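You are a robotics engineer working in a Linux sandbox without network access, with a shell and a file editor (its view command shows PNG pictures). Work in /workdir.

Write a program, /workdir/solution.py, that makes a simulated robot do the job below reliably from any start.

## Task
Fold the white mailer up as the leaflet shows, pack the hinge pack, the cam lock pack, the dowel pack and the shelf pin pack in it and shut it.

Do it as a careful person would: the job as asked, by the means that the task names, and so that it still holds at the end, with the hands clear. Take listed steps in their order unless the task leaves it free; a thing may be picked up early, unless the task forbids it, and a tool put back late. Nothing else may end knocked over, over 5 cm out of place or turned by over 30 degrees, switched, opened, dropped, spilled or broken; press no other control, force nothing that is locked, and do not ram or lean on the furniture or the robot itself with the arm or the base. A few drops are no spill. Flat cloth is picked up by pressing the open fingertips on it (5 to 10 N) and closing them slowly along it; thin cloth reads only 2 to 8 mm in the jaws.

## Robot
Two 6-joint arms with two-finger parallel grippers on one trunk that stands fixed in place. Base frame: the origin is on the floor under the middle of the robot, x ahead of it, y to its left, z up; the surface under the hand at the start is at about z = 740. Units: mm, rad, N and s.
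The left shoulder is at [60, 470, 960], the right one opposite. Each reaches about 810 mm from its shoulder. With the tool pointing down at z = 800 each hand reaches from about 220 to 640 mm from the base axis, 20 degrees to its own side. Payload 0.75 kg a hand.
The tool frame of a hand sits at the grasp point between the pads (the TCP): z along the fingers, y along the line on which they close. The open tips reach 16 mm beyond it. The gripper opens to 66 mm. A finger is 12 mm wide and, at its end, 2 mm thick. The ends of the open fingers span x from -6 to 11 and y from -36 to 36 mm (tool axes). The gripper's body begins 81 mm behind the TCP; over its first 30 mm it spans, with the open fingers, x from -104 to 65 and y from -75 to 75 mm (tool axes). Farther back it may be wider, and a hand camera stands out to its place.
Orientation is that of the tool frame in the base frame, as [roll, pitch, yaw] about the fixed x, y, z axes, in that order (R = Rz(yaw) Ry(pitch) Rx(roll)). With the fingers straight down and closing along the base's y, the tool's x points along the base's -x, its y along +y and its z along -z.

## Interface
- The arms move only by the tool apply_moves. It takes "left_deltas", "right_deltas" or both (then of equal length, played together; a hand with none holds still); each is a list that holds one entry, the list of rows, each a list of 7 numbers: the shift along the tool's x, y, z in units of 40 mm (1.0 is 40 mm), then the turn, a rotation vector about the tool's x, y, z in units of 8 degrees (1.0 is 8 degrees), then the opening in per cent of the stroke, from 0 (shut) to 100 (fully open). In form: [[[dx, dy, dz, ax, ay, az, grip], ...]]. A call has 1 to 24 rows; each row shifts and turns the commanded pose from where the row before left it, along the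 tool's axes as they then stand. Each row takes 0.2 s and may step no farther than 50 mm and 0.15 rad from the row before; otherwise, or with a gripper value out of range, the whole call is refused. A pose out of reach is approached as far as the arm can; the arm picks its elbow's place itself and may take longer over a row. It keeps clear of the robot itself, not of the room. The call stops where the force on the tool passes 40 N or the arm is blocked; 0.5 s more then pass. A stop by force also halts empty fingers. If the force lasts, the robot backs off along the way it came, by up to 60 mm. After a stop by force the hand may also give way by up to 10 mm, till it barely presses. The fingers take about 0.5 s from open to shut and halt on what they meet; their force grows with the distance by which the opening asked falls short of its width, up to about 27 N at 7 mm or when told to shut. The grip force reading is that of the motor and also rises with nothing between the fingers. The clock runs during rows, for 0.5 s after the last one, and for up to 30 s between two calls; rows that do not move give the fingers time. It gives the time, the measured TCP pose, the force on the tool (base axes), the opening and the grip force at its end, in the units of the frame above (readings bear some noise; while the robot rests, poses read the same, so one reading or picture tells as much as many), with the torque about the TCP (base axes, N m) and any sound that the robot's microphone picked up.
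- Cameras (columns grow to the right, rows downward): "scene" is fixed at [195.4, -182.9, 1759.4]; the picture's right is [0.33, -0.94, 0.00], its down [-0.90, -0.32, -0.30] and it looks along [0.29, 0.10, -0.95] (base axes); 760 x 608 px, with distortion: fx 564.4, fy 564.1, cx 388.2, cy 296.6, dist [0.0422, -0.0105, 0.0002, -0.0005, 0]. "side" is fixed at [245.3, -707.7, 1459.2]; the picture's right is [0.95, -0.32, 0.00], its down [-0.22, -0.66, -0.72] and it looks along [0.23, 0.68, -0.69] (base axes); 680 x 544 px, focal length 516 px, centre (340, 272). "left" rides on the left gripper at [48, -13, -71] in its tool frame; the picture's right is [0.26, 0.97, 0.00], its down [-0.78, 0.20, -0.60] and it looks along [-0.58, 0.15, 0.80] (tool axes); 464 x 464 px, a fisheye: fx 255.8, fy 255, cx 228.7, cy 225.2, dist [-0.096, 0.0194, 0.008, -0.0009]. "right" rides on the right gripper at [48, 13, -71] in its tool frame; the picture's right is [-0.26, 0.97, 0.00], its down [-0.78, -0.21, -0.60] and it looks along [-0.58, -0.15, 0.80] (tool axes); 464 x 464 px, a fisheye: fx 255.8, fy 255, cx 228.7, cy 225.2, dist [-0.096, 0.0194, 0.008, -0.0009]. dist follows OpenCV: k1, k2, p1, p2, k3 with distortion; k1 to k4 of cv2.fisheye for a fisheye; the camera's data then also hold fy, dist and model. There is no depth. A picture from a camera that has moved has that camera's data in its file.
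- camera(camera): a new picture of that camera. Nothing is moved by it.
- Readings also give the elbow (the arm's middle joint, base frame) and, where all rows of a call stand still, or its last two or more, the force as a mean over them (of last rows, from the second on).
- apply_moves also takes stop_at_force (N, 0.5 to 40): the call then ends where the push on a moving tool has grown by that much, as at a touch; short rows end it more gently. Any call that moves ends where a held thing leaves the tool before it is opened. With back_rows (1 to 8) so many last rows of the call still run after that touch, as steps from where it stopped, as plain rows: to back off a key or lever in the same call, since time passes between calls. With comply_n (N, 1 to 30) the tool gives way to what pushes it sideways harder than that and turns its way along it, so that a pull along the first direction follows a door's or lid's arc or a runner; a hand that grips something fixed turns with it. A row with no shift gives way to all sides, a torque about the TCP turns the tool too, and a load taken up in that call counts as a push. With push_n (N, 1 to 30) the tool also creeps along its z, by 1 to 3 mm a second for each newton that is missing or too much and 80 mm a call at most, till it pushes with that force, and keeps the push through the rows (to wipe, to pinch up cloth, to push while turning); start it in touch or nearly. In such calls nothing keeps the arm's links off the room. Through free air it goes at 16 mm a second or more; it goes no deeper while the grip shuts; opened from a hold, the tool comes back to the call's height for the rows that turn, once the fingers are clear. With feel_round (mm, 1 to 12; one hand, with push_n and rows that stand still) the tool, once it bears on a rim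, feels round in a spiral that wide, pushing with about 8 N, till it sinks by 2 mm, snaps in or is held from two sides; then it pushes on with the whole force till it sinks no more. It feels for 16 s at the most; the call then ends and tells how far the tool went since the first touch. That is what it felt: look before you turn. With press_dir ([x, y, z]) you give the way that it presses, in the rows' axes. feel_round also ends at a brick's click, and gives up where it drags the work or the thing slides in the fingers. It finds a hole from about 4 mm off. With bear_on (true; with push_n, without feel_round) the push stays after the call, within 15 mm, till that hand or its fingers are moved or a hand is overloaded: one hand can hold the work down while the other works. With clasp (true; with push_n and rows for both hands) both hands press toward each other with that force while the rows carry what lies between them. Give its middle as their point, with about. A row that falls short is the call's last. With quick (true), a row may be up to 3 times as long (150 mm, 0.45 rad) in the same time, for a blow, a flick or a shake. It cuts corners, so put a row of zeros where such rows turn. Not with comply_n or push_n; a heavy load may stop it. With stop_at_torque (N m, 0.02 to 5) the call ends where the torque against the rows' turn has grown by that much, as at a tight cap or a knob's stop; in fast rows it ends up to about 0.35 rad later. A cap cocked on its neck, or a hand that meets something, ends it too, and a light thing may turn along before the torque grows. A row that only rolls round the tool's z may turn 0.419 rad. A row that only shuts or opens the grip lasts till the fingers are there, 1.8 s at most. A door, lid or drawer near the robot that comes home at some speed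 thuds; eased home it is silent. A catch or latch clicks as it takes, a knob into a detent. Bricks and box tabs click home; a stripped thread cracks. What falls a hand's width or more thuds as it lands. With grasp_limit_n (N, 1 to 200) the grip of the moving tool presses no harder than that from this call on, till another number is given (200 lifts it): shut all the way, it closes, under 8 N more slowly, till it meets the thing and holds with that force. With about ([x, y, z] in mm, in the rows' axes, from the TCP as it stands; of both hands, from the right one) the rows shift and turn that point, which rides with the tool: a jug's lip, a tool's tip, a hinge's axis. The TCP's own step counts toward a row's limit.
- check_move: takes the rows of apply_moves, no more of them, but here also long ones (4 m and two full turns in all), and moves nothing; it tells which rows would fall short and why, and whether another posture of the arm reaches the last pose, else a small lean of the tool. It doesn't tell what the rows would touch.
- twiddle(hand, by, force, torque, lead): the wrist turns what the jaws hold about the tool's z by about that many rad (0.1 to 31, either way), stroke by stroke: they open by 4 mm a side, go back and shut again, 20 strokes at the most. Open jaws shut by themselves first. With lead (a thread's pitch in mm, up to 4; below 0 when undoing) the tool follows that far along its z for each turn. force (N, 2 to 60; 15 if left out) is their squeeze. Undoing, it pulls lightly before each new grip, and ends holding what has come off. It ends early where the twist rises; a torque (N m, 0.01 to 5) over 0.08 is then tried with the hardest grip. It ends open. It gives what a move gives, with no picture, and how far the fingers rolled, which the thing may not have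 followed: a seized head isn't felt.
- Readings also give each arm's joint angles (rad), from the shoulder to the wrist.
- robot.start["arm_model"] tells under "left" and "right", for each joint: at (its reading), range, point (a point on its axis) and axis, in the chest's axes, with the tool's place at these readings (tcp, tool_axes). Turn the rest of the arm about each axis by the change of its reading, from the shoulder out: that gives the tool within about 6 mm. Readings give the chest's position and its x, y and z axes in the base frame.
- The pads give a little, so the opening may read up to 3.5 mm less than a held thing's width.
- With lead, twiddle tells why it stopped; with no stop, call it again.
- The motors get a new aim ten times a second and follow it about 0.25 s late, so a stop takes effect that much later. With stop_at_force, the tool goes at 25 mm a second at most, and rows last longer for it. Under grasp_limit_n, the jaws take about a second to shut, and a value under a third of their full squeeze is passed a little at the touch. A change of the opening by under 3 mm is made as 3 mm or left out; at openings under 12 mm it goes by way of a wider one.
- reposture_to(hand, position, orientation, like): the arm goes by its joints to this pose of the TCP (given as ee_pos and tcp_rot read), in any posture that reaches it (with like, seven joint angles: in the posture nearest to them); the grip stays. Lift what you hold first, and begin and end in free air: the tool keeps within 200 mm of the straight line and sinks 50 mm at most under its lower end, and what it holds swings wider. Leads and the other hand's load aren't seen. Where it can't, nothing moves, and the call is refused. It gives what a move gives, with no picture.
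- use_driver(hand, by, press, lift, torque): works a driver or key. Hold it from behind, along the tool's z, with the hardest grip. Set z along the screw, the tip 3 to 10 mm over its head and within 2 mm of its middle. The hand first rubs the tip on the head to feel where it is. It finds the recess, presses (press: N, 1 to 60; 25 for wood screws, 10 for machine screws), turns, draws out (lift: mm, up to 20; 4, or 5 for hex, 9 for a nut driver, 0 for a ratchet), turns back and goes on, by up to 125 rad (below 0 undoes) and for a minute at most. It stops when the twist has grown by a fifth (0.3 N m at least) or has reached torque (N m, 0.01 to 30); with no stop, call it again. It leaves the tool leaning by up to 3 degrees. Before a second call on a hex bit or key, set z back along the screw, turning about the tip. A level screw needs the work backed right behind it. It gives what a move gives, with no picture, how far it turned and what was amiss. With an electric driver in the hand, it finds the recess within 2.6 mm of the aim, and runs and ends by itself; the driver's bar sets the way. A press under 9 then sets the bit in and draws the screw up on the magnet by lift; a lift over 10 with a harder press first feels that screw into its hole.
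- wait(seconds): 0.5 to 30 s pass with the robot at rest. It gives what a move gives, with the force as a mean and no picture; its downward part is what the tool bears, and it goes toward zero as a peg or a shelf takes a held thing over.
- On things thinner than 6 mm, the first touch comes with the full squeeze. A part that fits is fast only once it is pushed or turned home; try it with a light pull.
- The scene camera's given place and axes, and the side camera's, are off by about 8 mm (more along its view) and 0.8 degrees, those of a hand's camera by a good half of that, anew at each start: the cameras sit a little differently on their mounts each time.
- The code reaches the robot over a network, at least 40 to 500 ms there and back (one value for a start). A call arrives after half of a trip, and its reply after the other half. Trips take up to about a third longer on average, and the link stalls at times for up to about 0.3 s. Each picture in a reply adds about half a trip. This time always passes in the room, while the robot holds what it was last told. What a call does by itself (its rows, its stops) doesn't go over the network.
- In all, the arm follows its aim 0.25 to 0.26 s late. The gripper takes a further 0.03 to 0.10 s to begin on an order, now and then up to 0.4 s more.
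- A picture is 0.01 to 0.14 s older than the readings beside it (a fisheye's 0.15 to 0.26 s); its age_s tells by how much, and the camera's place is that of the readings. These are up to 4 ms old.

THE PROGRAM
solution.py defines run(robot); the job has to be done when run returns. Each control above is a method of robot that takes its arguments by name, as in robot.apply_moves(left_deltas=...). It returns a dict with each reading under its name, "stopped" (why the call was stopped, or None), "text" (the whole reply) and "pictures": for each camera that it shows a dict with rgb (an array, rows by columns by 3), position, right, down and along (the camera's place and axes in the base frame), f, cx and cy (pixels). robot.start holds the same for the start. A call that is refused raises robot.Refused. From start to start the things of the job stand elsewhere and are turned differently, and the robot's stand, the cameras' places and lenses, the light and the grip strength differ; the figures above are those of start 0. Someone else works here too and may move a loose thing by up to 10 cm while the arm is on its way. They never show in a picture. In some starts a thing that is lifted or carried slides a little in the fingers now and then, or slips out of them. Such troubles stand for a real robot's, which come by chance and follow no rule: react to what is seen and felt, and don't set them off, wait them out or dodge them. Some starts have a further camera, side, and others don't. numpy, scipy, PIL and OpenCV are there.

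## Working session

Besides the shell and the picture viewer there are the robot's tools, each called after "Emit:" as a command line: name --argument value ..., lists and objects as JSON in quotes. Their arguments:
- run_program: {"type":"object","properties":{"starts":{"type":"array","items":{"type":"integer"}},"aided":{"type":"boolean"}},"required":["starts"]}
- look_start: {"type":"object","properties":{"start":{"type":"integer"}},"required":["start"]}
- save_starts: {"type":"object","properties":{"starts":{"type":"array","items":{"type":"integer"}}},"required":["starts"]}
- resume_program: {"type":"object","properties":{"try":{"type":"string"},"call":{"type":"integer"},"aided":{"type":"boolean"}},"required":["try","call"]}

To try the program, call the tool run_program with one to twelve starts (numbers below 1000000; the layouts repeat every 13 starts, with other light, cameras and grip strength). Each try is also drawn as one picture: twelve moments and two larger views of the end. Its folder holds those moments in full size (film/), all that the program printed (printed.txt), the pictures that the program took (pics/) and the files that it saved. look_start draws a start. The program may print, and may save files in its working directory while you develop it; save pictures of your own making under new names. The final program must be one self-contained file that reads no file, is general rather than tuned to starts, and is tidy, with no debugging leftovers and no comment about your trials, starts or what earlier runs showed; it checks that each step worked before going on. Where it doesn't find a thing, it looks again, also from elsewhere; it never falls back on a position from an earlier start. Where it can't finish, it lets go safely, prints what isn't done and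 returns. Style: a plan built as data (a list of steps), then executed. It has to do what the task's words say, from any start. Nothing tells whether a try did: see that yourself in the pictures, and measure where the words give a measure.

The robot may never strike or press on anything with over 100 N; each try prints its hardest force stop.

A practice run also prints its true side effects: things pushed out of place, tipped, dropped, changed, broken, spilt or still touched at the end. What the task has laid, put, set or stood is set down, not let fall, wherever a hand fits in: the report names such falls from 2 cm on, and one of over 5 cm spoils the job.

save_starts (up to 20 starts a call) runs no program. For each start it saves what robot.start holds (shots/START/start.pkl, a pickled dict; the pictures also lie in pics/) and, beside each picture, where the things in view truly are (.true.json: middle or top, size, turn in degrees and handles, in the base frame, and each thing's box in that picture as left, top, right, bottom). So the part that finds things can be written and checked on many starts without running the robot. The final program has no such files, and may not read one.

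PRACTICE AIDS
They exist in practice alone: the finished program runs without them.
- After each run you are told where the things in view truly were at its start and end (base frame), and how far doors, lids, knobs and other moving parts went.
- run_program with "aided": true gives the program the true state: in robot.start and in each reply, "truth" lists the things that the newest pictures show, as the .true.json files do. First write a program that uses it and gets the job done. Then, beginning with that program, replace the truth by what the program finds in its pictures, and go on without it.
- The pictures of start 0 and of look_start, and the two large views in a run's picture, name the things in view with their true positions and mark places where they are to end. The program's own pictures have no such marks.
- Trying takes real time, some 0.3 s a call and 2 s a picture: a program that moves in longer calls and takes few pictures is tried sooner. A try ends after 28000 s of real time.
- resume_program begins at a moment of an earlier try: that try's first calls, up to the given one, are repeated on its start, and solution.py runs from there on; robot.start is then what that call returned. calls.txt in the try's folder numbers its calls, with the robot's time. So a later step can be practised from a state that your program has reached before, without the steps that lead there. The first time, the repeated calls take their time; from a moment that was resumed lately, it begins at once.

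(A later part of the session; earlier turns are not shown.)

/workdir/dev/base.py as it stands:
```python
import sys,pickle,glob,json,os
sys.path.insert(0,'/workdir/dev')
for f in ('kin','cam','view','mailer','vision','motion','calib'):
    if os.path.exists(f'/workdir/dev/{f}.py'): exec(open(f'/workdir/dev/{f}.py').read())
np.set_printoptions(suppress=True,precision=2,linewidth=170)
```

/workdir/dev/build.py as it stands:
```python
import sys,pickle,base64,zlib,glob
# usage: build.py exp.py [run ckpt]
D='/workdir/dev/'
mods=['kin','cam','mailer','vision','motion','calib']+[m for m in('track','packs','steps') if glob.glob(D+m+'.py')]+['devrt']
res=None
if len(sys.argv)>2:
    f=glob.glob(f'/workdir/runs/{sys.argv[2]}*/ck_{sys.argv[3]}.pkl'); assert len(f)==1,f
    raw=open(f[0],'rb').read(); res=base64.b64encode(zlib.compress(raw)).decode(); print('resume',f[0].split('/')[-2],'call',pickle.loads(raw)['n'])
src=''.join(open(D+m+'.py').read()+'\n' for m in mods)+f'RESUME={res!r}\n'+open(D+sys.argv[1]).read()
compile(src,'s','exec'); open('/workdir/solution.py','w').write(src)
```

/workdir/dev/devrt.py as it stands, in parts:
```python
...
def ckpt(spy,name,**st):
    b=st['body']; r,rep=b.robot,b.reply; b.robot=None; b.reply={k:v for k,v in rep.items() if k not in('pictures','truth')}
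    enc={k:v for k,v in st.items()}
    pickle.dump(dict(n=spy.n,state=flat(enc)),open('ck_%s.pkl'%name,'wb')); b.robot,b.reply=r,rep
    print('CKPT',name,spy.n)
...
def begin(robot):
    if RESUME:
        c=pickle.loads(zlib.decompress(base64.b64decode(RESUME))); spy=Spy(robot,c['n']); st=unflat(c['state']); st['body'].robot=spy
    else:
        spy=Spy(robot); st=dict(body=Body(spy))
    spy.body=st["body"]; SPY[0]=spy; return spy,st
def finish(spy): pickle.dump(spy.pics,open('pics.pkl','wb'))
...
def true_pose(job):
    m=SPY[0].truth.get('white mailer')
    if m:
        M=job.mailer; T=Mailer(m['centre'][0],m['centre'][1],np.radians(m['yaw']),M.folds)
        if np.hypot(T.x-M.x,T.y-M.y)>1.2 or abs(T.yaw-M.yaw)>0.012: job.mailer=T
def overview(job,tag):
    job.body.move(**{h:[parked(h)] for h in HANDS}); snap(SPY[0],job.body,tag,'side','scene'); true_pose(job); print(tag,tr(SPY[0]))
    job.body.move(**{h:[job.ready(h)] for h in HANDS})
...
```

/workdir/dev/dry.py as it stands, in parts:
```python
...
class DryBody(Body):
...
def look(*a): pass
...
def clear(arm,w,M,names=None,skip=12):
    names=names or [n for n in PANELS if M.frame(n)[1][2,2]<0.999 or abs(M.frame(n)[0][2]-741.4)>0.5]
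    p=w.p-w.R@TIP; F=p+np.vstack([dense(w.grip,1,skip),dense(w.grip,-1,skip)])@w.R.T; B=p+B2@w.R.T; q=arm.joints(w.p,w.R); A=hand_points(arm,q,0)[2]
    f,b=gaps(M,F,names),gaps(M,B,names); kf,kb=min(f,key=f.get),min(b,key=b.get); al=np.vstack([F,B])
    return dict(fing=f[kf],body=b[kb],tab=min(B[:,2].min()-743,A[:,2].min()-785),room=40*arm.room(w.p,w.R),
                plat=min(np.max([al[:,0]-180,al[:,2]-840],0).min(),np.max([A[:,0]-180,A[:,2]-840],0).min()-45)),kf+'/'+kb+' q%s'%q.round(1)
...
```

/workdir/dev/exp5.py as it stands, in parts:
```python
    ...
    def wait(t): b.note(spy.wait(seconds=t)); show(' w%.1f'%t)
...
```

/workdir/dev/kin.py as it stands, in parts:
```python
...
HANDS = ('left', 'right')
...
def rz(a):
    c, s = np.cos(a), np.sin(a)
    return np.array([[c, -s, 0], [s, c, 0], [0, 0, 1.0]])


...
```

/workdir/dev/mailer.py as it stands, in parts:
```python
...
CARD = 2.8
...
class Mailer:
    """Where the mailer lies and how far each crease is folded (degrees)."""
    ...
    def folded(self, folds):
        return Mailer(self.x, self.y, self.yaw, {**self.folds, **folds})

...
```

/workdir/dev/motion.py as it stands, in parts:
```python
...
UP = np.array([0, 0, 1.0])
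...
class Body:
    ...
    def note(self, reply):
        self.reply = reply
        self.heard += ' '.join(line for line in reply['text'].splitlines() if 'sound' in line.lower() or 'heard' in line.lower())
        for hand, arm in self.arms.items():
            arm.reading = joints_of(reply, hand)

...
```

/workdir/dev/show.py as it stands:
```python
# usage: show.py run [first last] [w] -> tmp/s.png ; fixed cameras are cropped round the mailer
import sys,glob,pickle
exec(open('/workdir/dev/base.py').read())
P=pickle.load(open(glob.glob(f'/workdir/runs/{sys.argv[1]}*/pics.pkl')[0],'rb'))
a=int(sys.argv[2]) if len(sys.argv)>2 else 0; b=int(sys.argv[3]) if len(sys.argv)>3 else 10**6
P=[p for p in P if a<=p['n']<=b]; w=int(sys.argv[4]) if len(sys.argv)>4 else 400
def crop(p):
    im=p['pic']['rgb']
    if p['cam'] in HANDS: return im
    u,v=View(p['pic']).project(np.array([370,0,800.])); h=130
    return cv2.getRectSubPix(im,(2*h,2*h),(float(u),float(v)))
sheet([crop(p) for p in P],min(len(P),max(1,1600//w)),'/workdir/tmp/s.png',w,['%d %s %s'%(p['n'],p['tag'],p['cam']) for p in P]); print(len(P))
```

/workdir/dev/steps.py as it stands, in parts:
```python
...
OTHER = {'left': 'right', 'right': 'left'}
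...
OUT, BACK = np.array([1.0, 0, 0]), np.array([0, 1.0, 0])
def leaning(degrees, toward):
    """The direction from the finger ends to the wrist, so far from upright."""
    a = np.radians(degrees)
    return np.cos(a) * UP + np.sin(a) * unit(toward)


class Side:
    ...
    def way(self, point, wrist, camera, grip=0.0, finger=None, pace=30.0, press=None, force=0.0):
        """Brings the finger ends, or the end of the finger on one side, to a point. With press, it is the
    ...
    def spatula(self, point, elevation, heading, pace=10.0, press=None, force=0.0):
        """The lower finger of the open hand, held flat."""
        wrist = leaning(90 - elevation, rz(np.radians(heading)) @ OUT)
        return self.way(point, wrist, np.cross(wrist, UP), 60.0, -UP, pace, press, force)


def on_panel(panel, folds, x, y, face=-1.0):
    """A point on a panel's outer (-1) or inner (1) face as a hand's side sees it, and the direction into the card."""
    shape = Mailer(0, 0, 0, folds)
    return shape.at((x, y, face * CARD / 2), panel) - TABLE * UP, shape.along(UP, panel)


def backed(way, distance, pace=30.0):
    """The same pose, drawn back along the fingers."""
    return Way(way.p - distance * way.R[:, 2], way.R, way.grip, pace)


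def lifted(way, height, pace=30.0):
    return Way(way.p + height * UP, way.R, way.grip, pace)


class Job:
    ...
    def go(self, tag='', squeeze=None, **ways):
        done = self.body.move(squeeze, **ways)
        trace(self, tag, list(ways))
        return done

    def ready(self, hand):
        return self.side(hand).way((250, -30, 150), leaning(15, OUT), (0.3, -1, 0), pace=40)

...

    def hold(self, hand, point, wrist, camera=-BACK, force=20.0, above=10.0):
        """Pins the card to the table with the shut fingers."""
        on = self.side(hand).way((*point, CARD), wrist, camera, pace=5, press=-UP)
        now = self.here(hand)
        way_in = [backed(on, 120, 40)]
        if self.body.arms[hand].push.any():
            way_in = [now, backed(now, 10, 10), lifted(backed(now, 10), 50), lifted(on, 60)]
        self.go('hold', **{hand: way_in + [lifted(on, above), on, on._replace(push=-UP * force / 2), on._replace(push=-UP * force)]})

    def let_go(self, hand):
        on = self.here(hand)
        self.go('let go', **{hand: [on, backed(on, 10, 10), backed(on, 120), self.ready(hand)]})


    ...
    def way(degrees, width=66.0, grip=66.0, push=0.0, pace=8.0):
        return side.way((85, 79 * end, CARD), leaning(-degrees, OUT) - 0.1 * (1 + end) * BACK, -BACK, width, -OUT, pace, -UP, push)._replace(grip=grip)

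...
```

Emit:
resume_program --try "035_start0" --call 168 --aided true

```text
start 0: the program ran to its end; ended at 749 s after 47 calls; force stops 0; side effects: none; picture: runs/036_start0/film.png
truly, at the start (base frame, mm): white mailer middle [339.0, -84.0, 741.0], turned -121.0 degrees; hinge pack middle [683.0, 164.0, 751.0], turned 13.0 degrees; white mailer inside top [342.0, -86.0, 743.0], turned -121.0 degrees; cam lock pack middle [479.0, 331.0, 749.0], turned 121.0 degrees; dowel pack middle [385.0, -405.0, 749.0], turned -13.0 degrees; shelf pin pack middle [567.0, -364.0, 748.0], turned 8.0 degrees; white mailer left front ear middle [329.0, 62.0, 741.0], turned to -0.0 degrees (shut 90.0, open 0.0); white mailer left outer wall middle [406.0, 25.0, 741.0], turned to -0.0 degrees (shut 90.0, open 0.0); white mailer left wall top middle [423.0, 53.0, 741.0], turned to 0.0 degrees (shut 90.0, open 0.0); white mailer left inner wall middle [440.0, 81.0, 741.0], turned to 0.0 degrees (shut 90.0, open 0.0); white mailer front wall middle [266.0, -39.0, 741.0], turned to 0.0 degrees (shut 90.0, open 0.0); white mailer right back ear middle [348.0, -231.0, 741.0], turned to 0.0 degrees (shut 90.0, open 0.0); white mailer left back ear middle [474.0, -26.0, 741.0], turned to 0.0 degrees (shut 90.0, open 0.0); white mailer right outer wall middle [272.0, -193.0, 741.0], turned to -0.0 degrees (shut 90.0, open 0.0); white mailer right lid wing middle [428.0, -266.0, 741.0], turned to 0.0 degrees (shut 90.0, open 0.0); white mailer back wall middle [412.0, -129.0, 741.0], turned to -0.0 degrees (shut 90.0, open 0.0)
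truly, at the end (base frame, mm): white mailer middle [381.0, -7.0, 741.0], turned -88.0 degrees; hinge pack middle [683.0, 164.0, 751.0], turned 13.0 degrees; white mailer inside top [385.0, -7.0, 743.0], turned -88.0 degrees; cam lock pack middle [479.0, 331.0, 749.0], turned 121.0 degrees; dowel pack middle [385.0, -405.0, 749.0], turned -13.0 degrees; shelf pin pack middle [567.0, -364.0, 748.0], turned 8.0 degrees; white mailer right inner wall middle [387.0, -171.0, 810.0], turned to 1.1 degrees (shut 90.0, open 0.0); white mailer left inner wall middle [376.0, 108.0, 828.0], turned to 46.7 degrees (shut 90.0, open 0.0); white mailer right wall top middle [386.0, -149.0, 786.0], turned to 1.0 degrees (shut 90.0, open 0.0); white mailer left wall top middle [376.0, 118.0, 798.0], turned to 1.5 degrees (shut 90.0, open 0.0); white mailer left outer wall middle [376.0, 104.0, 768.0], turned to 64.6 degrees (shut 90.0, open 0.0); white mailer right outer wall middle [386.0, -126.0, 763.0], turned to 45.2 degrees (shut 90.0, open 0.0); white mailer right front ear middle [328.0, -113.0, 778.0], turned to 70.0 degrees (shut 90.0, open 0.0); white mailer left front ear middle [320.0, 90.0, 779.0], turned to 78.3 degrees (shut 90.0, open 0.0); white mailer left back ear middle [434.0, 95.0, 779.0], turned to 79.0 degrees (shut 90.0, open 0.0); white mailer right back ear middle [444.0, -111.0, 777.0], turned to 62.8 degrees (shut 90.0, open 0.0)
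truly, parts that move: white mailer left front ear turns from 90 (shut) to 0 (open) degrees: -0 at the start, -0 to 135.6 on the way, 78.3 at the end; white mailer left outer wall turns from 90 (shut) to 0 (open) degrees: -0 at the start, -0 to 111.5 on the way, 64.6 at the end; white mailer left wall top turns from 90 (shut) to 0 (open) degrees: 0 at the start, -0.1 to 14.5 on the way, 1.5 at the end; white mailer left inner wall turns from 90 (shut) to 0 (open) degrees: 0 at the start, 0 to 82.7 on the way, 46.7 at the end; white mailer front wall turns from 90 (shut) to 0 (open) degrees: 0 at the start, 0 to 65.9 on the way, 52 at the end; white mailer right back ear turns from 90 (shut) to 0 (open) degrees: 0 at the start, 0 to 126.4 on the way, 62.8 at the end; white mailer left back ear turns from 90 (shut) to 0 (open) degrees: 0 at the start, 0 to 135.2 on the way, 79 at the end; white mailer right outer wall turns from 90 (shut) to 0 (open) degrees: -0 at the start, -0 to 100.1 on the way, 45.2 at the end
  149.1] e[-0.6  2.6 -0.9] F[ 3.   2.8 -0.7] o0  M[379.0, -5.0, 741.0] -90.0 t0 lbe=67 lfe=69 liw=34 low=47 lwt=1 rbe=63 rfe=70 riw=1 row=46 rwt=1
M[379.0, -5.0, 741.0] -90.0 t0 lbe=67 lfe=69 liw=34 low=47 lwt=1 rbe=63 rfe=70 riw=1 row=46 rwt=1
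CKPT crease 189
191 hold | r [25.  -0.4  2.6] e[-0.  -0.4 -0.9] F[-1.4  1.6 21.7] o0  M[379.0, -5.0, 741.0] -90.0 t0 bw=44 fw=52 lfe=69 liw=34 low=47 rbe=63 rfe=70 riw=1 row=46 rwt=1
192 to | l [-195.8    2.1   65.1] e[-1.5  2.1 -3.4] F[-2.4 -3.8  2.2] o66  M[379.0, -5.0, 741.0] -90.0 t0 bw=44 fw=52 lbe=67 liw=34 low=47 lwt=1 rbe=63 rfe=70 row=46 rwt=1
193 roll | l [-166.8    2.1   77.6] e[-0.6  2.1 -3. ] F[-2.9 -4.8  1.2] o66  M[379.0, -5.0, 741.0] -90.0 t0 bw=44 fw=52 lbe=67 lfe=69 liw=34 low=55 lwt=1 rbe=63 rfe=70 row=46
194 roll | l [-128.4    0.    81. ] e[ 1.6  0.  -3.6] F[-4.7 -4.2  1.9] o66  M[379.0, -5.0, 741.0] -90.0 t0 bw=44 fw=51 lbe=78 lfe=79 liw=40 low=75 lwt=3 rbe=63 rfe=70 row=46
195 roll | l [-96.7   0.5  68.9] e[ 0.4  0.5 -3.7] F[-4.  -4.1  3.4] o66  M[379.0, -5.0, 741.0] -90.0 t0 bw=44 fw=51 lbe=91 lfe=88 liw=55 low=88 lwt=6 rbe=63 rfe=70 row=46
197 roll | l [-75.1   0.8  56.5] e[6.1 0.8 3.3] F[-1.7 -2.5  8.7] o66  M[379.0, -5.0, 741.0] -90.0 t0 bw=46 fw=51 lbe=114 lfe=114 liw=57 low=105 lwt=5 rbe=63 rfe=70 row=46
199 let go | r [249.7 -30.5 150.1] e[-0.3 -0.5  0.1] F[-2.9  3.5 -0.6] o0  M[379.0, -5.0, 741.0] -90.0 t0 bw=47 fw=51 lbe=114 lfe=112 liw=64 low=103 lwt=8 riw=1
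201 roll | l [-70.4   1.   50.4] e[12.5  1.  17.5] F[-6.5 -9.  21.9] o63  M[379.0, -3.0, 741.0] -90.0 t0 bw=50 fw=53 lbe=124 lfe=121 liw=63 low=109 lwt=11 riw=1
203 roll | l [-63.5   2.3  52.5] e[25.8  2.3 30. ] F[-2.  -7.5 29.8] o44  M[380.0, -1.0, 741.0] -90.0 t0 bw=52 fw=50 lbe=129 lfe=130 liw=66 low=111 lwt=12 riw=1
205 roll | l [-64.6   2.3  55.8] e[29.3  2.3 37.1] F[ 0.7 -8.2 30.2] o38  M[380.0, -1.0, 741.0] -90.0 t0 bw=51 fw=49 lbe=128 lfe=129 liw=76 low=110 lwt=4 riw=1
207 squeeze | l [-65.6   2.9  54.6] e[29.4  2.9 38.6] F[-4.5 -8.6 30.7] o33  M[381.0, -1.0, 741.0] -90.0 t0 bw=52 fw=51 lbe=133 lfe=134 liw=82 low=111 riw=1
209 open | l [-65.2   3.3  53.6] e[29.8  3.3 37.6] F[-0.  -5.1 29.1] o34  M[381.0, -1.0, 741.0] -90.0 t0 bw=52 fw=52 lbe=135 lfe=135 liw=78 low=112 lwt=5 riw=1
211 up | l [-250.3  -27.6  149.7] e[-0.3  2.4 -0.3] F[3.2 3.2 0.2] o0  M[381.0, -7.0, 741.0] -88.0 t0 lbe=79 lfe=78 liw=47 low=65 lwt=2 rbe=63 rfe=70 riw=1 row=45 rwt=1
rolled M[381.0, -7.0, 741.0] -88.0 t0 liw=47 lwt=2 rfe=70 riw=1 row=45 rwt=1
```

```bash
cd /workdir; grep -n -A8 "CKPT rside" runs/036_start0/printed.txt | cut -c1-220; python3 dev/show.py 036 183 215 390
```

```text
12:CKPT rside 182
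13-183 around | l [-152.7    1.1   56.4] e[-1.8  1.1 -3.5] F[-2.3 -3.   3.1] o40  M[383.0, -2.0, 741.0] -89.0 t0 bw=44 fw=52 lbe=67 lfe=69 liw=1 low=38 lwt=1 riw=1 rwt=1
14-185 bend | l [-136.6    3.    57.5] e[-0.8  3.  -0.3] F[-7.3 -4.3  3. ] o2  M[384.0, -2.0, 742.0] -89.0 t0 bw=44 fw=52 lbe=67 lfe=69 liw=69 low=43 lwt=14 riw=1 rwt=1
15-187 off | l [-139.1    0.9  133.9] e[ 0.5  0.9 -0.6] F[ 0.8  0.1 -2.9] o40  M[379.0, -5.0, 741.0] -90.0 t0 lbe=67 lfe=69 liw=34 low=47 lwt=1 rfe=70 riw=1 row=46 rwt=1
16-188 rdy | l [-250.6  -27.4  149.1] e[-0.6  2.6 -0.9] F[ 3.   2.8 -0.7] o0  M[379.0, -5.0, 741.0] -90.0 t0 lbe=67 lfe=69 liw=34 low=47 lwt=1 rbe=63 rfe=70 riw=1 row=46 rwt=1
17-M[379.0, -5.0, 741.0] -90.0 t0 lbe=67 lfe=69 liw=34 low=47 lwt=1 rbe=63 rfe=70 riw=1 row=46 rwt=1
18-CKPT crease 189
19-191 hold | r [25.  -0.4  2.6] e[-0.  -0.4 -0.9] F[-1.4  1.6 21.7] o0  M[379.0, -5.0, 741.0] -90.0 t0 bw=44 fw=52 lfe=69 liw=34 low=47 rbe=63 rfe=70 riw=1 row=46 rwt=1
20-192 to | l [-195.8    2.1   65.1] e[-1.5  2.1 -3.4] F[-2.4 -3.8  2.2] o66  M[379.0, -5.0, 741.0] -90.0 t0 bw=44 fw=52 lbe=67 liw=34 low=47 lwt=1 rbe=63 rfe=70 row=46 rwt=1
11
```

View /workdir/tmp/s.png

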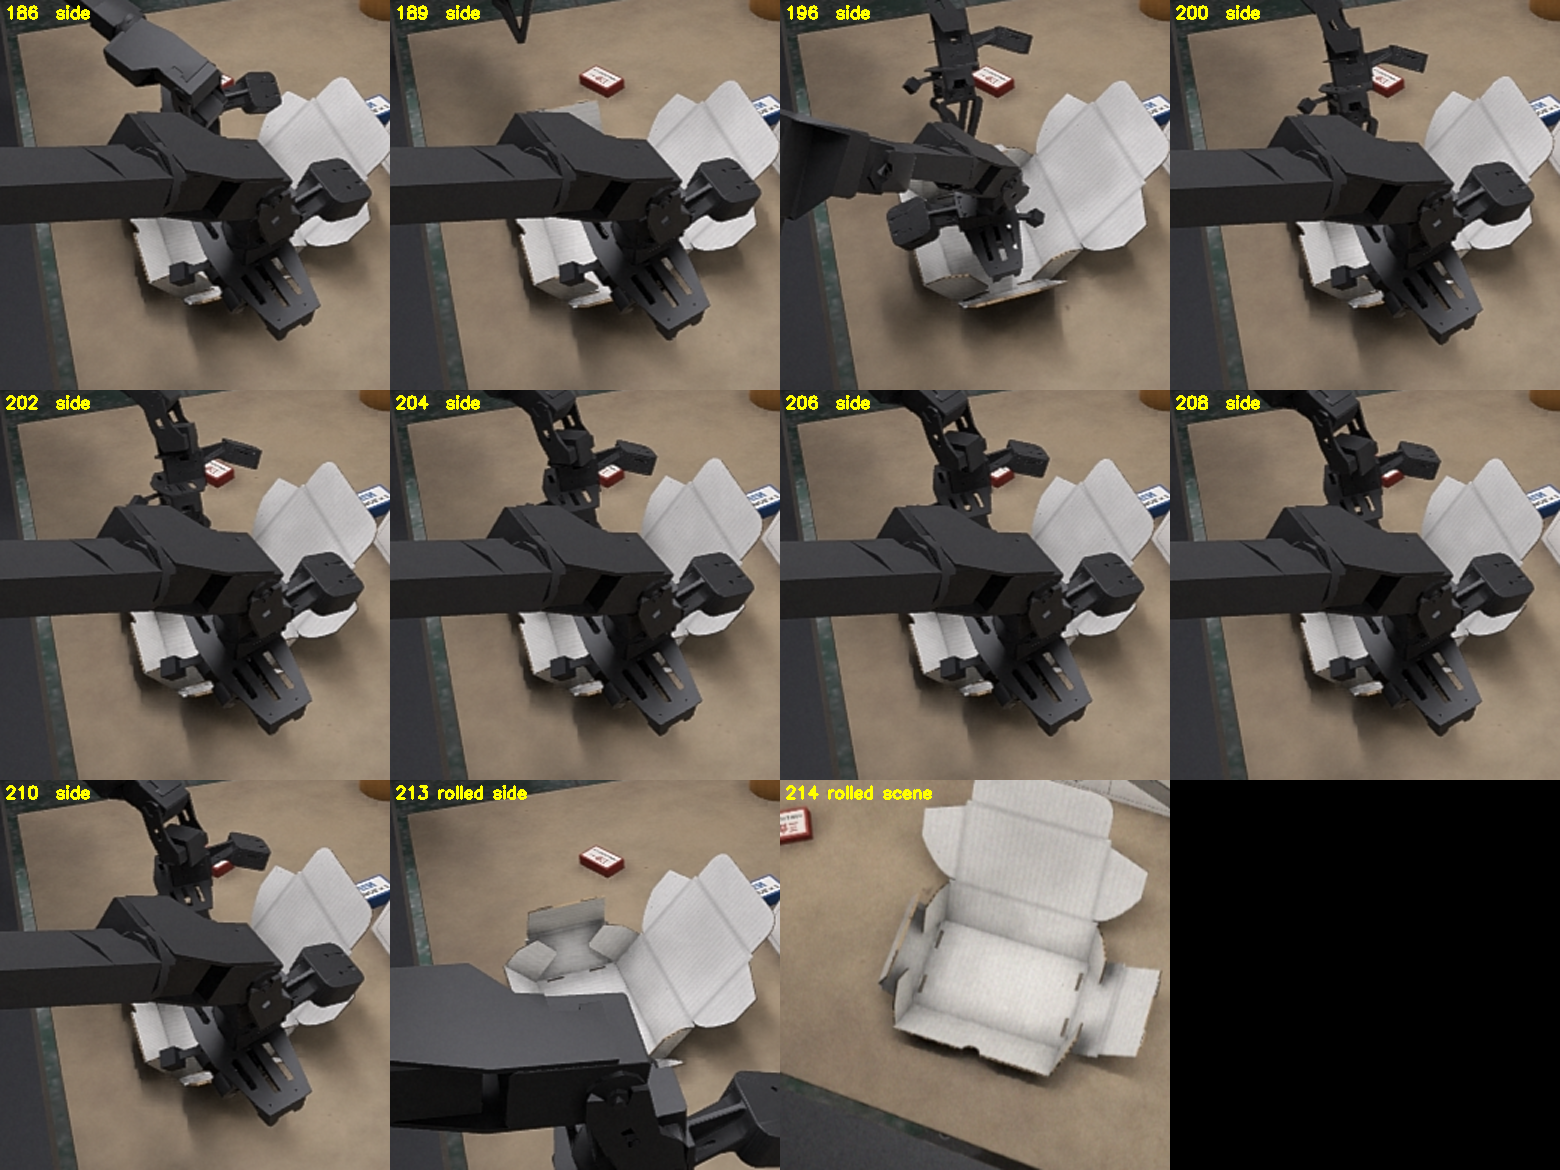

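```bash
cd /workdir; grep -n "wait" dev/exp*.py | cut -c1-260; cat dev/exp16.py | cut -c1-240; grep -h "fw=" runs/029_start0/printed.txt | cut -c1-12,90-220 | tail -22
```

```text
dev/exp16.py:18:            for _ in range(int(np.ceil(hold/30))): b.note(spy.wait(seconds=min(hold,30)))
dev/exp16.py:20:            b.note(spy.wait(seconds=10)); b.move(left=[push(35)])
dev/exp16.py:22:        b.note(spy.wait(seconds=30)); b.note(spy.wait(seconds=30)); b.move(left=[push(35)]); print(fw())
dev/exp5.py:10:    def wait(t): b.note(spy.wait(seconds=t)); show(' w%.1f'%t)
dev/exp5.py:16:            for t in (0.5,1,4): wait(t)
dev/exp5.py:17:            b.move(**W([(0,0,30)],10)); show('up30'); wait(1); wait(3)
dev/exp5.py:18:            b.move(**W([(0,0,0)],10)); show('down30'); wait(1); wait(3)
dev/exp5.py:20:            show('repost'); wait(3)
dev/exp7.py:26:        b.note(spy.wait(seconds=30)); rep(spy,b,M,'wait',['left'])
def run(robot):
    spy,st=begin(robot); b=st['body']; job=Job(b,st['M']); hand='left'
    try:
        side=job.side(hand); wall='front'
        job.hold('right',(-40,-32),30,-BACK,20,(1,0.5,0),above=25)
        R = job.here(hand).R
        across = R[:, 1] * np.sign(R[2, 1])
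        def push(angle, pace=8.0, gap=0.0):
            shape = job.mailer.folded({'front': angle})
            normal = shape.along(UP, 'front')
            corner = max(CHISEL * [1, -np.sign(R[2, 1]), 1] @ R.T, key=lambda c: c @ normal)
            grip = 56
            return Way(shape.at((76 * SIDE[hand], -56.6 - 47, -CARD / 2 - gap), 'front') - corner + grip / 2 * across, R, grip, pace)
        fw=lambda:(spy.truth.get('front wall',{}).get('now'),spy.truth.get('left front ear',{}).get('now'),round(b.reply['time']))
        b.move(left=[push(a) for a in (15,30,45,60,75)])
        for hold in (0,0,0,10,30,90):
            b.move(left=[push(a) for a in (60,80,95)]); top=fw()
            for _ in range(int(np.ceil(hold/30))): b.note(spy.wait(seconds=min(hold,30)))
            b.move(left=[push(a,12) for a in (75,55,35)]); r0=fw()
            b.note(spy.wait(seconds=10)); b.move(left=[push(35)])
            print('hold',hold,'top',top,'rest',r0,'later',fw())
        b.note(spy.wait(seconds=30)); b.note(spy.wait(seconds=30)); b.move(left=[push(35)]); print(fw())
        job.go('out',left=[backed(push(35),90,20),job.ready('left')]); job.let_go('right'); overview(job,'front'); ckpt(spy,'front',body=b,M=job.mailer)
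    finally: finish(spy)
56 hold | r 1.0] -103.0 t0 fw=16 lfe=40 rbe=1 rfe=1 row=1
90 out | l [741.0] -104.0 t0 fw=54 lfe=22 rbe=1 rfe=1
```

```bash
cd /workdir; cut -c1-220 runs/029_start0/printed.txt
```

```text
56 hold | r [-39.8 -30.6   2.9] e[ 0.2  1.4 -1.8] F[-0.8 -0.1 22. ] o0  M[349.0, -6.0, 741.0] -103.0 t0 fw=16 lfe=40 rbe=1 rfe=1 row=1
hold 0 top (94.3, 33.3, 120) rest (55.7, 37.2, 122) later (53.8, 35.9, 133)
hold 0 top (93.9, 36.0, 136) rest (57.9, 33.9, 137) later (55.5, 33.7, 149)
hold 0 top (94.0, 35.5, 151) rest (58.7, 31.7, 153) later (56.9, 31.4, 165)
hold 10 top (94.0, 35.6, 167) rest (60.6, 28.8, 180) later (58.6, 28.3, 191)
hold 30 top (94.0, 35.7, 193) rest (60.9, 28.5, 226) later (58.7, 28.5, 238)
hold 90 top (93.4, 35.7, 240) rest (59.2, 26.8, 334) later (57.1, 26.1, 345)
(56.1, 25.1, 407)
90 out | l [-252.2  -30.4  150.3] e[-2.2 -0.4  0.3] F[-0.4  1.1 -2.2] o0  M[351.0, -8.0, 741.0] -104.0 t0 fw=54 lfe=22 rbe=1 rfe=1
91 let go | r [249.5 -28.2 151. ] e[-0.5  1.8  1. ] F[-3.3  2.3 -0.3] o0  M[350.0, -7.0, 741.0] -104.0 t0 lfe=22 rbe=1 rfe=1
front M[350.0, -7.0, 741.0] -104.0 t0 lfe=22 rbe=1 rfe=1
CKPT front 95
```

```bash
cd /workdir/dev; python3 - <<'EOF'
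s=open('steps.py').read()
s=s.replace("def hold(self, hand, point, wrist, camera=-BACK, force=20.0, above=10.0):","def hold(self, hand, point, wrist, camera=-BACK, force=20.0, above=10.0, grip=0.0):")
s=s.replace("on = self.side(hand).way((*point, CARD), wrist, camera, pace=5, press=-UP)","on = self.side(hand).way((*point, CARD), wrist, camera, grip, pace=5, press=-UP)")
s=s.replace("""    def let_go(self, hand):""","""    def dwell(self, seconds):
        self.body.note(self.body.robot.wait(seconds=seconds))

    def let_go(self, hand):""")
s+='''

def set_back(job, hand='right', upto=146):
    """Bends the back wall so far over that it springs back to upright."""
    side, rest = job.side(hand), job.mailer.folds['back']
    job.hold(OTHER[hand], (178, 5), leaning(27, OUT), -OUT, 22, grip=60.0)

    def sweep(angle, pace, force):
        point, normal = on_panel('lid', {'back': angle, 'lid': 4.0 * force}, 56, 216)
        return side.spatula(point, np.interp(angle, (100, 140), (15, 30)), np.interp(angle, (40, 80, 140), (20, 25, 10)), pace, normal, force)

    behind = sweep(rest - 14, 25, 0)
    job.go('behind', **{hand: [backed(behind, 110, 40), behind]})
    for part in ((60, 75, 90), (105,), (120,), (133,), (upto,)):
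        job.go('back over', **{hand: [sweep(a, 16, np.interp(a, (rest, 100), (0, 2.4))) for a in part]})
    look(job, 'side')
    job.dwell(12)
    job.go('back ease', **{hand: [sweep(a, 25, 0) for a in (135, 120, 105, 90, 76)] + [backed(sweep(76, 20, 0), 110, 30), job.ready(hand)]})
    job.let_go(OTHER[hand])
    job.mailer = job.mailer.folded({'back': 86})
'''
open('steps.py','w').write(s)
EOF
cat > ../tmp/d2.py <<'EOF'
exec(open('/workdir/dev/dry.py').read())
Job.dwell=lambda *a:None
F={'front':52,'back':45,'left front ear':22}
job=Job(DryBody(),Mailer(381,0,np.radians(-90),F))
job.go('rdy',**{h:[job.ready(h)] for h in HANDS})
set_back(job)
for a in (100,120,146):
    M=job.mailer.folded({'back':a,'lid':10})
    w=job.side('left').way((178,5,3),leaning(27,OUT),-OUT,60); print(a,clear(job.body.arms['left'],w,M))
EOF
python3 ../tmp/d2.py
```

```text
rdy          l+r rows   7 room 0.90(j4) step 0.10 table 212 plat 115 hands 390 body - fingers -
hold         l rows  23 room 0.53(j4) step 0.11 table  44 plat 114 hands 384 body - fingers -
   UNREACHABLE right [ 610. -149.  878.] [ 0.2   1.42  0.2   1.3   1.7  -0.08]
   UNREACHABLE right [574. -49. 849.] [ 0.37  1.46  0.2   1.31  1.53 -0.08]
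behind       r rows  13 room -0.24(j1) step 0.43 table  62 plat 119 hands 248 body 10 right wing fingers 9 flap
back over    r rows  11 room -0.10(j1) step 0.25 table  73 plat 117 hands 220 body 14 right wing fingers 1 lid
back over    r rows   3 room 0.52(j1) step 0.10 table 135 plat 165 hands 218 body - fingers -
back over    r rows   3 room 0.65(j1) step 0.07 table 127 plat 121 hands 209 body - fingers -
back over    r rows   3 room 0.73(j1) step 0.05 table 113 plat  90 hands 199 body - fingers -
back over    r rows   3 room 0.74(j1) step 0.04 table  88 plat  66 hands 194 body - fingers -
back ease    r rows  23 room 0.27(j1) step 0.19 table 105 plat  81 hands 195 body - fingers -
let go       l rows  20 room 0.53(j4) step 0.11 table  44 plat 114 hands 388 body - fingers -
100 ({'fing': np.float64(30.285294039329077), 'body': np.float64(20.534729024153194), 'tab': np.float64(38.83245399827649), 'room': np.float64(14.884372524147578), 'plat': np.float64(119.98902061774629)}, 'left back ear/left wing q[0.5 0.6 2.  0.9 0.5 1.3]')
120 ({'fing': np.float64(28.455302880777726), 'body': np.float64(18.725586185778262), 'tab': np.float64(38.83245399827649), 'room': np.float64(14.884372524147578), 'plat': np.float64(119.98902061774629)}, 'left back ear/left wing q[0.5 0.6 2.  0.9 0.5 1.3]')
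146 ({'fing': np.float64(28.10069101779111), 'body': np.float64(49.29846856661437), 'tab': np.float64(38.83245399827649), 'room': np.float64(14.884372524147578), 'plat': np.float64(119.98902061774629)}, 'left back ear/left wing q[0.5 0.6 2.  0.9 0.5 1.3]')
```

```bash
cd /workdir/dev; sed -i 's/Mailer(381,0,np.radians(-90),F)/Mailer(352,-3,np.radians(-103),F)/' ../tmp/d2.py; sed -i 's/np.interp(angle, (40, 80, 140), (20, 25, 10))/np.interp(angle, (30, 80, 140), (14, 25, 10))/' steps.py; python3 ../tmp/d2.py | cut -c1-200; grep -B3 "CKPT back" ../runs/033*/printed.txt | cut -c1-200
cat > exp20.py <<'EOF'
def run(robot):
    spy,st=begin(robot); b=st['body']; job=Job(b,st['M'].folded({'front':54,'back':47}))
    try:
        job.go('rdy',**{h:[job.ready(h)] for h in HANDS}); true_pose(job)
        set_back(job); overview(job,'setback'); ckpt(spy,'setback',body=b,M=job.mailer)
    finally: finish(spy)
EOF
python3 build.py exp20.py 033 back
```

```text
rdy          l+r rows   7 room 0.77(j2) step 0.12 table 212 plat  74 hands 390 body - fingers -
hold         l rows  22 room 0.60(j1) step 0.11 table  44 plat 138 hands 384 body - fingers -
behind       r rows  14 room 0.31(j1) step 0.19 table  60 plat  97 hands 254 body 6 right wing fingers 0 flap
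back over    r rows  12 room 0.34(j1) step 0.07 table  70 plat 155 hands 220 body 9 right wing fingers 0 lid
back over    r rows   3 room 0.74(j1) step 0.07 table 135 plat 109 hands 218 body - fingers -
back over    r rows   3 room 0.82(j1) step 0.06 table 127 plat  68 hands 209 body - fingers -
back over    r rows   3 room 0.70(j4) step 0.05 table 113 plat  47 hands 199 body - fingers -
back over    r rows   4 room 0.65(j4) step 0.05 table  88 plat  20 hands 194 body - fingers -
back ease    r rows  24 room 0.58(j1) step 0.16 table  99 plat  32 hands 194 body - fingers -
let go       l rows  20 room 0.60(j1) step 0.11 table  44 plat 136 hands 388 body - fingers -
100 ({'fing': np.float64(30.285294039329106), 'body': np.float64(20.53472902415315), 'tab': np.float64(38.83245399827649), 'room': np.float64(21.398809511243403), 'plat': np.float64(146.34105653020492
120 ({'fing': np.float64(28.455302880777708), 'body': np.float64(18.725586185778262), 'tab': np.float64(38.83245399827649), 'room': np.float64(21.398809511243403), 'plat': np.float64(146.3410565302049
146 ({'fing': np.float64(28.100691017791082), 'body': np.float64(49.29846856661433), 'tab': np.float64(38.83245399827649), 'room': np.float64(21.398809511243403), 'plat': np.float64(146.34105653020492
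110 back ease | r [248.  -29.9 151.2] e[-2.   0.1  1.2] F[-3.9  1.8 -0.1] o0  M[359.0, -4.0, 741.0] -102.0 t0 bw=49 fw=54 lfe=22 rbe=1 rfe=1
112 let go | l [-250.3  -28.9  150.4] e[-0.3  1.1  0.4] F[ 0.1 -1.5 -3.3] o0  M[360.0, -5.0, 741.0] -102.0 t0 lfe=22 rfe=1
back M[360.0, -5.0, 741.0] -102.0 t0 lfe=22 rbe=1 rfe=1 rlw=1
CKPT back 116
resume 033_start0 call 116
```

```bash
cd /workdir/dev; sed -i 's/behind = sweep(rest - 14, 25, 0)/behind = sweep(rest - 20, 25, 0)/' steps.py; python3 build.py exp20.py 033 back
```

```text
resume 033_start0 call 116
```

Emit:
resume_program --try "033_start0" --call 116 --aided true

```text
start 0: the program ran to its end; ended at 522 s after 16 calls; force stops 0; side effects: none; picture: runs/037_start0/film.png
truly, at the start (base frame, mm): white mailer middle [339.0, -84.0, 741.0], turned -121.0 degrees; hinge pack middle [683.0, 164.0, 751.0], turned 13.0 degrees; white mailer inside top [342.0, -86.0, 743.0], turned -121.0 degrees; cam lock pack middle [479.0, 331.0, 749.0], turned 121.0 degrees; dowel pack middle [385.0, -405.0, 749.0], turned -13.0 degrees; shelf pin pack middle [567.0, -364.0, 748.0], turned 8.0 degrees; white mailer left front ear middle [329.0, 62.0, 741.0], turned to -0.0 degrees (shut 90.0, open 0.0); white mailer left outer wall middle [406.0, 25.0, 741.0], turned to -0.0 degrees (shut 90.0, open 0.0); white mailer left wall top middle [423.0, 53.0, 741.0], turned to 0.0 degrees (shut 90.0, open 0.0); white mailer left inner wall middle [440.0, 81.0, 741.0], turned to 0.0 degrees (shut 90.0, open 0.0); white mailer front wall middle [266.0, -39.0, 741.0], turned to 0.0 degrees (shut 90.0, open 0.0); white mailer right back ear middle [348.0, -231.0, 741.0], turned to 0.0 degrees (shut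 90.0, open 0.0); white mailer left back ear middle [474.0, -26.0, 741.0], turned to 0.0 degrees (shut 90.0, open 0.0); white mailer right outer wall middle [272.0, -193.0, 741.0], turned to -0.0 degrees (shut 90.0, open 0.0); white mailer right lid wing middle [428.0, -266.0, 741.0], turned to 0.0 degrees (shut 90.0, open 0.0); white mailer back wall middle [412.0, -129.0, 741.0], turned to -0.0 degrees (shut 90.0, open 0.0)
truly, at the end (base frame, mm): white mailer middle [359.0, -5.0, 742.0], turned -102.0 degrees; hinge pack middle [683.0, 164.0, 751.0], turned 13.0 degrees; white mailer inside top [363.0, -5.0, 743.0], turned -102.0 degrees; cam lock pack middle [479.0, 331.0, 749.0], turned 121.0 degrees; dowel pack middle [385.0, -405.0, 749.0], turned -13.0 degrees; shelf pin pack middle [567.0, -364.0, 748.0], turned 8.0 degrees; white mailer right lid wing middle [397.0, -124.0, 856.0], turned to 0.9 degrees (shut 90.0, open 0.0); white mailer left lid wing middle [441.0, 89.0, 856.0], turned to 0.0 degrees (shut 90.0, open 0.0); white mailer left inner wall middle [398.0, 185.0, 741.0], turned to 0.8 degrees (shut 90.0, open 0.0); white mailer right inner wall middle [320.0, -194.0, 742.0], turned to 0.0 degrees (shut 90.0, open 0.0); white mailer right wall top middle [326.0, -162.0, 742.0], turned to 0.2 degrees (shut 90.0, open 0.0); white mailer left wall top middle [392.0, 153.0, 742.0], turned to -0.9 degrees (shut 90.0, open 0.0); white mailer left front ear middle [319.0, 124.0, 770.0], turned to 21.8 degrees (shut 90.0, open 0.0); white mailer right front ear middle [264.0, -107.0, 765.0], turned to 0.8 degrees (shut 90.0, open 0.0); white mailer right outer wall middle [333.0, -130.0, 742.0], turned to 0.0 degrees (shut 90.0, open 0.0); white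 mailer left outer wall middle [385.0, 121.0, 742.0], turned to 0.0 degrees (shut 90.0, open 0.0)
truly, parts that move: white mailer left front ear turns from 90 (shut) to 0 (open) degrees: -0 at the start, -0 to 21.8 on the way, 21.8 at the end; white mailer left outer wall turns from 90 (shut) to 0 (open) degrees: -0 at the start, -0.1 to 0.2 on the way, 0 at the end; white mailer left wall top turns from 90 (shut) to 0 (open) degrees: 0 at the start, -0.9 to 0.2 on the way, -0.9 at the end; white mailer left inner wall turns from 90 (shut) to 0 (open) degrees: 0 at the start, 0 to 1 on the way, 0.8 at the end; white mailer front wall turns from 90 (shut) to 0 (open) degrees: 0 at the start, 0 to 54.4 on the way, 54.4 at the end; white mailer right back ear turns from 90 (shut) to 0 (open) degrees: 0 at the start, -1.1 to 0.9 on the way, -1.1 at the end; white mailer left back ear turns from 90 (shut) to 0 (open) degrees: 0 at the start, -7.5 to 0.1 on the way, -1.1 at the end; white mailer right outer wall turns from 90 (shut) to 0 (open) degrees: -0 at the start, -0 to 0.4 on the way, 0 at the end
117 rdy | l [-252.2  -27.3  146.6] e[-2.2  2.7 -3.4] F[-0.8 -3.5 -0.1] o0 | r [249.3 -28.7 150.4] e[-0.7  1.3  0.4] F[ 3.  -1.3  0.9] o0  M[360.0, -5.0, 741.0] -102.0 t0 lfe=22 rbe=1 rfe=1
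118 hold | l [-180.2    5.9    4.3] e[-2.2  0.9 -0.8] F[ 1.6 -0.4 28. ] o60  M[360.0, -5.0, 742.0] -102.0 t0 bw=49 lfe=22 rfe=1
119 behind | r [ 47.9 198.1 101.5] e[-0.5 -0.2  2. ] F[ 3.3 -5.2  2.7] o60  M[359.0, -5.0, 742.0] -102.0 t0 lfe=22 liw=1 lid=1 rbe=1 rlw=1 tf=1
120 back over | r [ 49.   41.7 186.7] e[ 0.2 -4.3 -3. ] F[-3.6  4.5 -1.7] o60  M[359.0, -5.0, 742.0] -102.0 t0 lfe=22 liw=1 lwt=-1 lid=5 rbe=1 rlw=1 tf=1
121 back over | r [ 48.6  -4.4 176.5] e[ 0.8 -6.8 -4.5] F[-3.3  4.9 -2.2] o60  M[359.0, -5.0, 742.0] -102.0 t0 bw=111 lfe=22 liw=1 lwt=-1 lid=6 rlw=1 tf=1
122 back over | r [ 45.4 -40.9 155.5] e[ 0.5 -5.8 -5.9] F[-3.7  4.  -2.4] o60  M[359.0, -5.0, 742.0] -102.0 t0 fw=54 lfe=22 liw=1 lwt=-1 lid=6 rlw=1 tf=1
123 back over | r [ 44.2 -64.4 130.8] e[ 1.7 -1.6 -5.8] F[-3.3  4.  -2.4] o60  M[359.0, -5.0, 742.0] -102.0 t0 fw=54 lfe=22 liw=1 lwt=-1 lid=9 rlw=1 tf=1
124 back over | r [ 43.7 -82.3 104.6] e[ 2.5  2.  -1.7] F[0.  3.2 2.9] o60  M[359.0, -5.0, 742.0] -102.0 t0 fw=54 lbe=-4 lfe=22 liw=1 lwt=-1 lid=22 rlw=1 tf=1
127 back ease | r [248.5 -28.7 151.3] e[-1.5  1.3  1.3] F[-2.5  4.  -0.6] o0  M[359.0, -5.0, 742.0] -102.0 t0 bw=83 lbe=-1 lfe=22 liw=1 lwt=-1 rlw=1
128 let go | l [-251.3  -29.9  150.8] e[-1.3  0.1  0.8] F[ 1.7  4.4 -0.9] o0  M[359.0, -5.0, 742.0] -102.0 t0 lfe=22 liw=1 lwt=-1 rbe=-1 rfe=1 rlw=1
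setback M[359.0, -5.0, 742.0] -102.0 t0 lfe=22 liw=1 lwt=-1 rbe=-1 rfe=1 rlw=1
CKPT setback 132
```

```bash
cd /workdir; python3 dev/show.py 037 0 999 500; python3 - <<'EOF'
import pickle
P=pickle.load(open('/workdir/runs/037_start0/pics.pkl','rb'))
for p in P: print(p['n'],p['cam'],{k:v['now'] for k,v in p['truth'].items() if 'now' in v})
EOF
```

```text
3
125 side {'left inner wall': 1.0, 'left wall top': -0.8, 'left outer wall': -0.0, 'tuck flap': 1.1, 'left back ear': -4.2, 'right lid wing': 0.9, 'lid': 21.7, 'left lid wing': 0.0, 'left front ear': 21.8, 'front wall': 54.4}
130 side {'right inner wall': 0.0, 'right lid wing': 0.9, 'left inner wall': 0.8, 'right wall top': 0.2, 'left front ear': 21.8, 'right back ear': -1.1, 'left wall top': -0.9, 'right outer wall': 0.0, 'right front ear': 0.8, 'left lid wing': 0.0}
131 scene {'right inner wall': 0.0, 'right lid wing': 0.9, 'left inner wall': 0.8, 'right wall top': 0.2, 'left front ear': 21.8, 'right back ear': -1.1, 'left wall top': -0.9, 'right outer wall': 0.0, 'right front ear': 0.8, 'left lid wing': 0.0}
```

View /workdir/tmp/s.png

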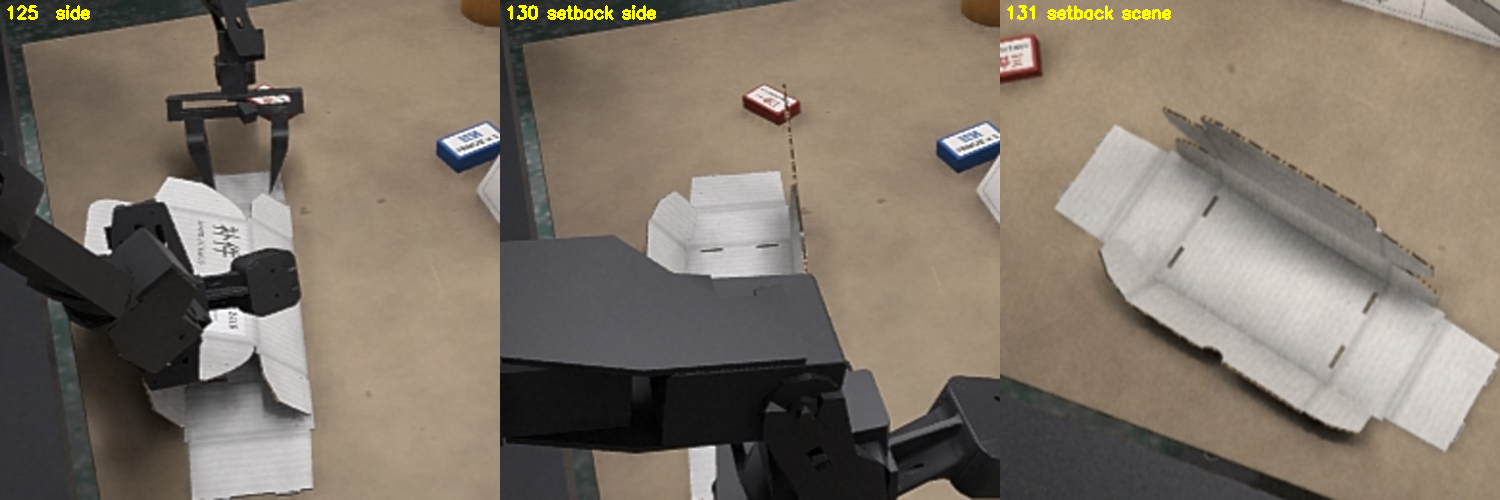

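```bash
cd /workdir/dev; cat >> steps.py <<'EOF'


def straighten_ear(job, hand):
    """One finger holds the front wall upright while the other bends its ear back."""
    side = job.side(hand)

    def fork(y, turn, pace=8):
        across = rz(np.radians(turn)) @ OUT
        return side.way((66, y, 39), UP, np.cross(across, UP), 66.0, -across, pace)

    job.go('astride', **{hand: [lifted(fork(-108, 42), 60, 40), fork(-108, 42, 12)]})
    job.go('twist', **{hand: [fork(-85, 36), fork(-68, 16), fork(-67, -4, 12)]})
    job.dwell(4)
    look(job, 'side')
    job.go('untwist', **{hand: [fork(-68, 16, 16), fork(-85, 30, 12), fork(-104, 36, 12), lifted(fork(-104, 36), 50)]})


def set_front(job, hand='left', upto=140):
    """Bends the front wall so far over that it springs back to upright."""
    side, wrist = job.side(hand), leaning(25, OUT)
    job.hold(OTHER[hand], (35, 24), leaning(28, OUT), -OUT, 22)
    straighten_ear(job, hand)

    def over(angle, force, pace=8):
        point, normal = on_panel('front', {'front': angle}, 28, -56.6 - 47)
        return side.way(point, wrist, -OUT, pace=pace, press=normal, force=force)

    before = side.way((28, -114, 34), wrist, -OUT, pace=12)
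    job.go('before', **{hand: [lifted(before, 50), before]})
    job.go('front over', **{hand: [side.way((28, -68, 42), wrist, -OUT, pace=8, press=BACK, force=5), over(105, 7), over(120, 7)]})
    job.go('front over', **{hand: [over(130, 7), over(upto, 7)]})
    job.dwell(12)
    look(job, 'side')
    job.go('front ease', **{hand: [over(a, 0, 12) for a in (120, 100, 80)] + [backed(over(80, 0), 60), job.ready(hand)]})
    job.let_go(OTHER[hand])
    job.mailer = job.mailer.folded({'front': 83})
EOF
cat > ../tmp/d2.py <<'EOF'
exec(open('/workdir/dev/dry.py').read())
Job.dwell=lambda *a:None
F={'front':54,'left front ear':22}
job=Job(DryBody(),Mailer(350,-5,np.radians(-104),F))
job.go('rdy',**{h:[job.ready(h)] for h in HANDS})
set_front(job)
EOF
python3 ../tmp/d2.py | cut -c1-200
cat > exp21.py <<'EOF'
def run(robot):
    spy,st=begin(robot); b=st['body']; job=Job(b,st['M'].folded({'front':54}))
    try:
        job.go('rdy',**{h:[job.ready(h)] for h in HANDS}); true_pose(job)
        set_front(job); overview(job,'setfront'); ckpt(spy,'setfront',body=b,M=job.mailer)
    finally: finish(spy)
EOF
python3 build.py exp21.py 029 front
```

```text
rdy          l+r rows   7 room 0.75(j2) step 0.13 table 212 plat  69 hands 390 body - fingers -
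hold         r rows  23 room 0.35(j4) step 0.13 table  42 plat  72 hands 259 body - fingers -
astride      l rows  10 room 0.68(j1) step 0.11 table 115 plat  36 hands  37 body - fingers 3 left front ear
twist        l rows  27 room 0.65(j1) step 0.04 table 115 plat  36 hands  36 body - fingers 0 front
untwist      l rows  19 room 0.65(j1) step 0.07 table 115 plat  36 hands  41 body - fingers 0 left front ear
before       l rows  28 room 0.50(j4) step 0.08 table  78 plat   9 hands  73 body - fingers 10 front
front over   l rows  11 room 0.52(j4) step 0.03 table  79 plat  16 hands  36 body - fingers 0 front
front over   l rows   4 room 0.57(j1) step 0.01 table  79 plat  74 hands  31 body - fingers -
front ease   l rows  22 room 0.59(j1) step 0.15 table  83 plat  43 hands  33 body - fingers -
let go       r rows  21 room 0.35(j4) step 0.13 table  42 plat  69 hands 263 body - fingers -
resume 029_start0 call 95
```

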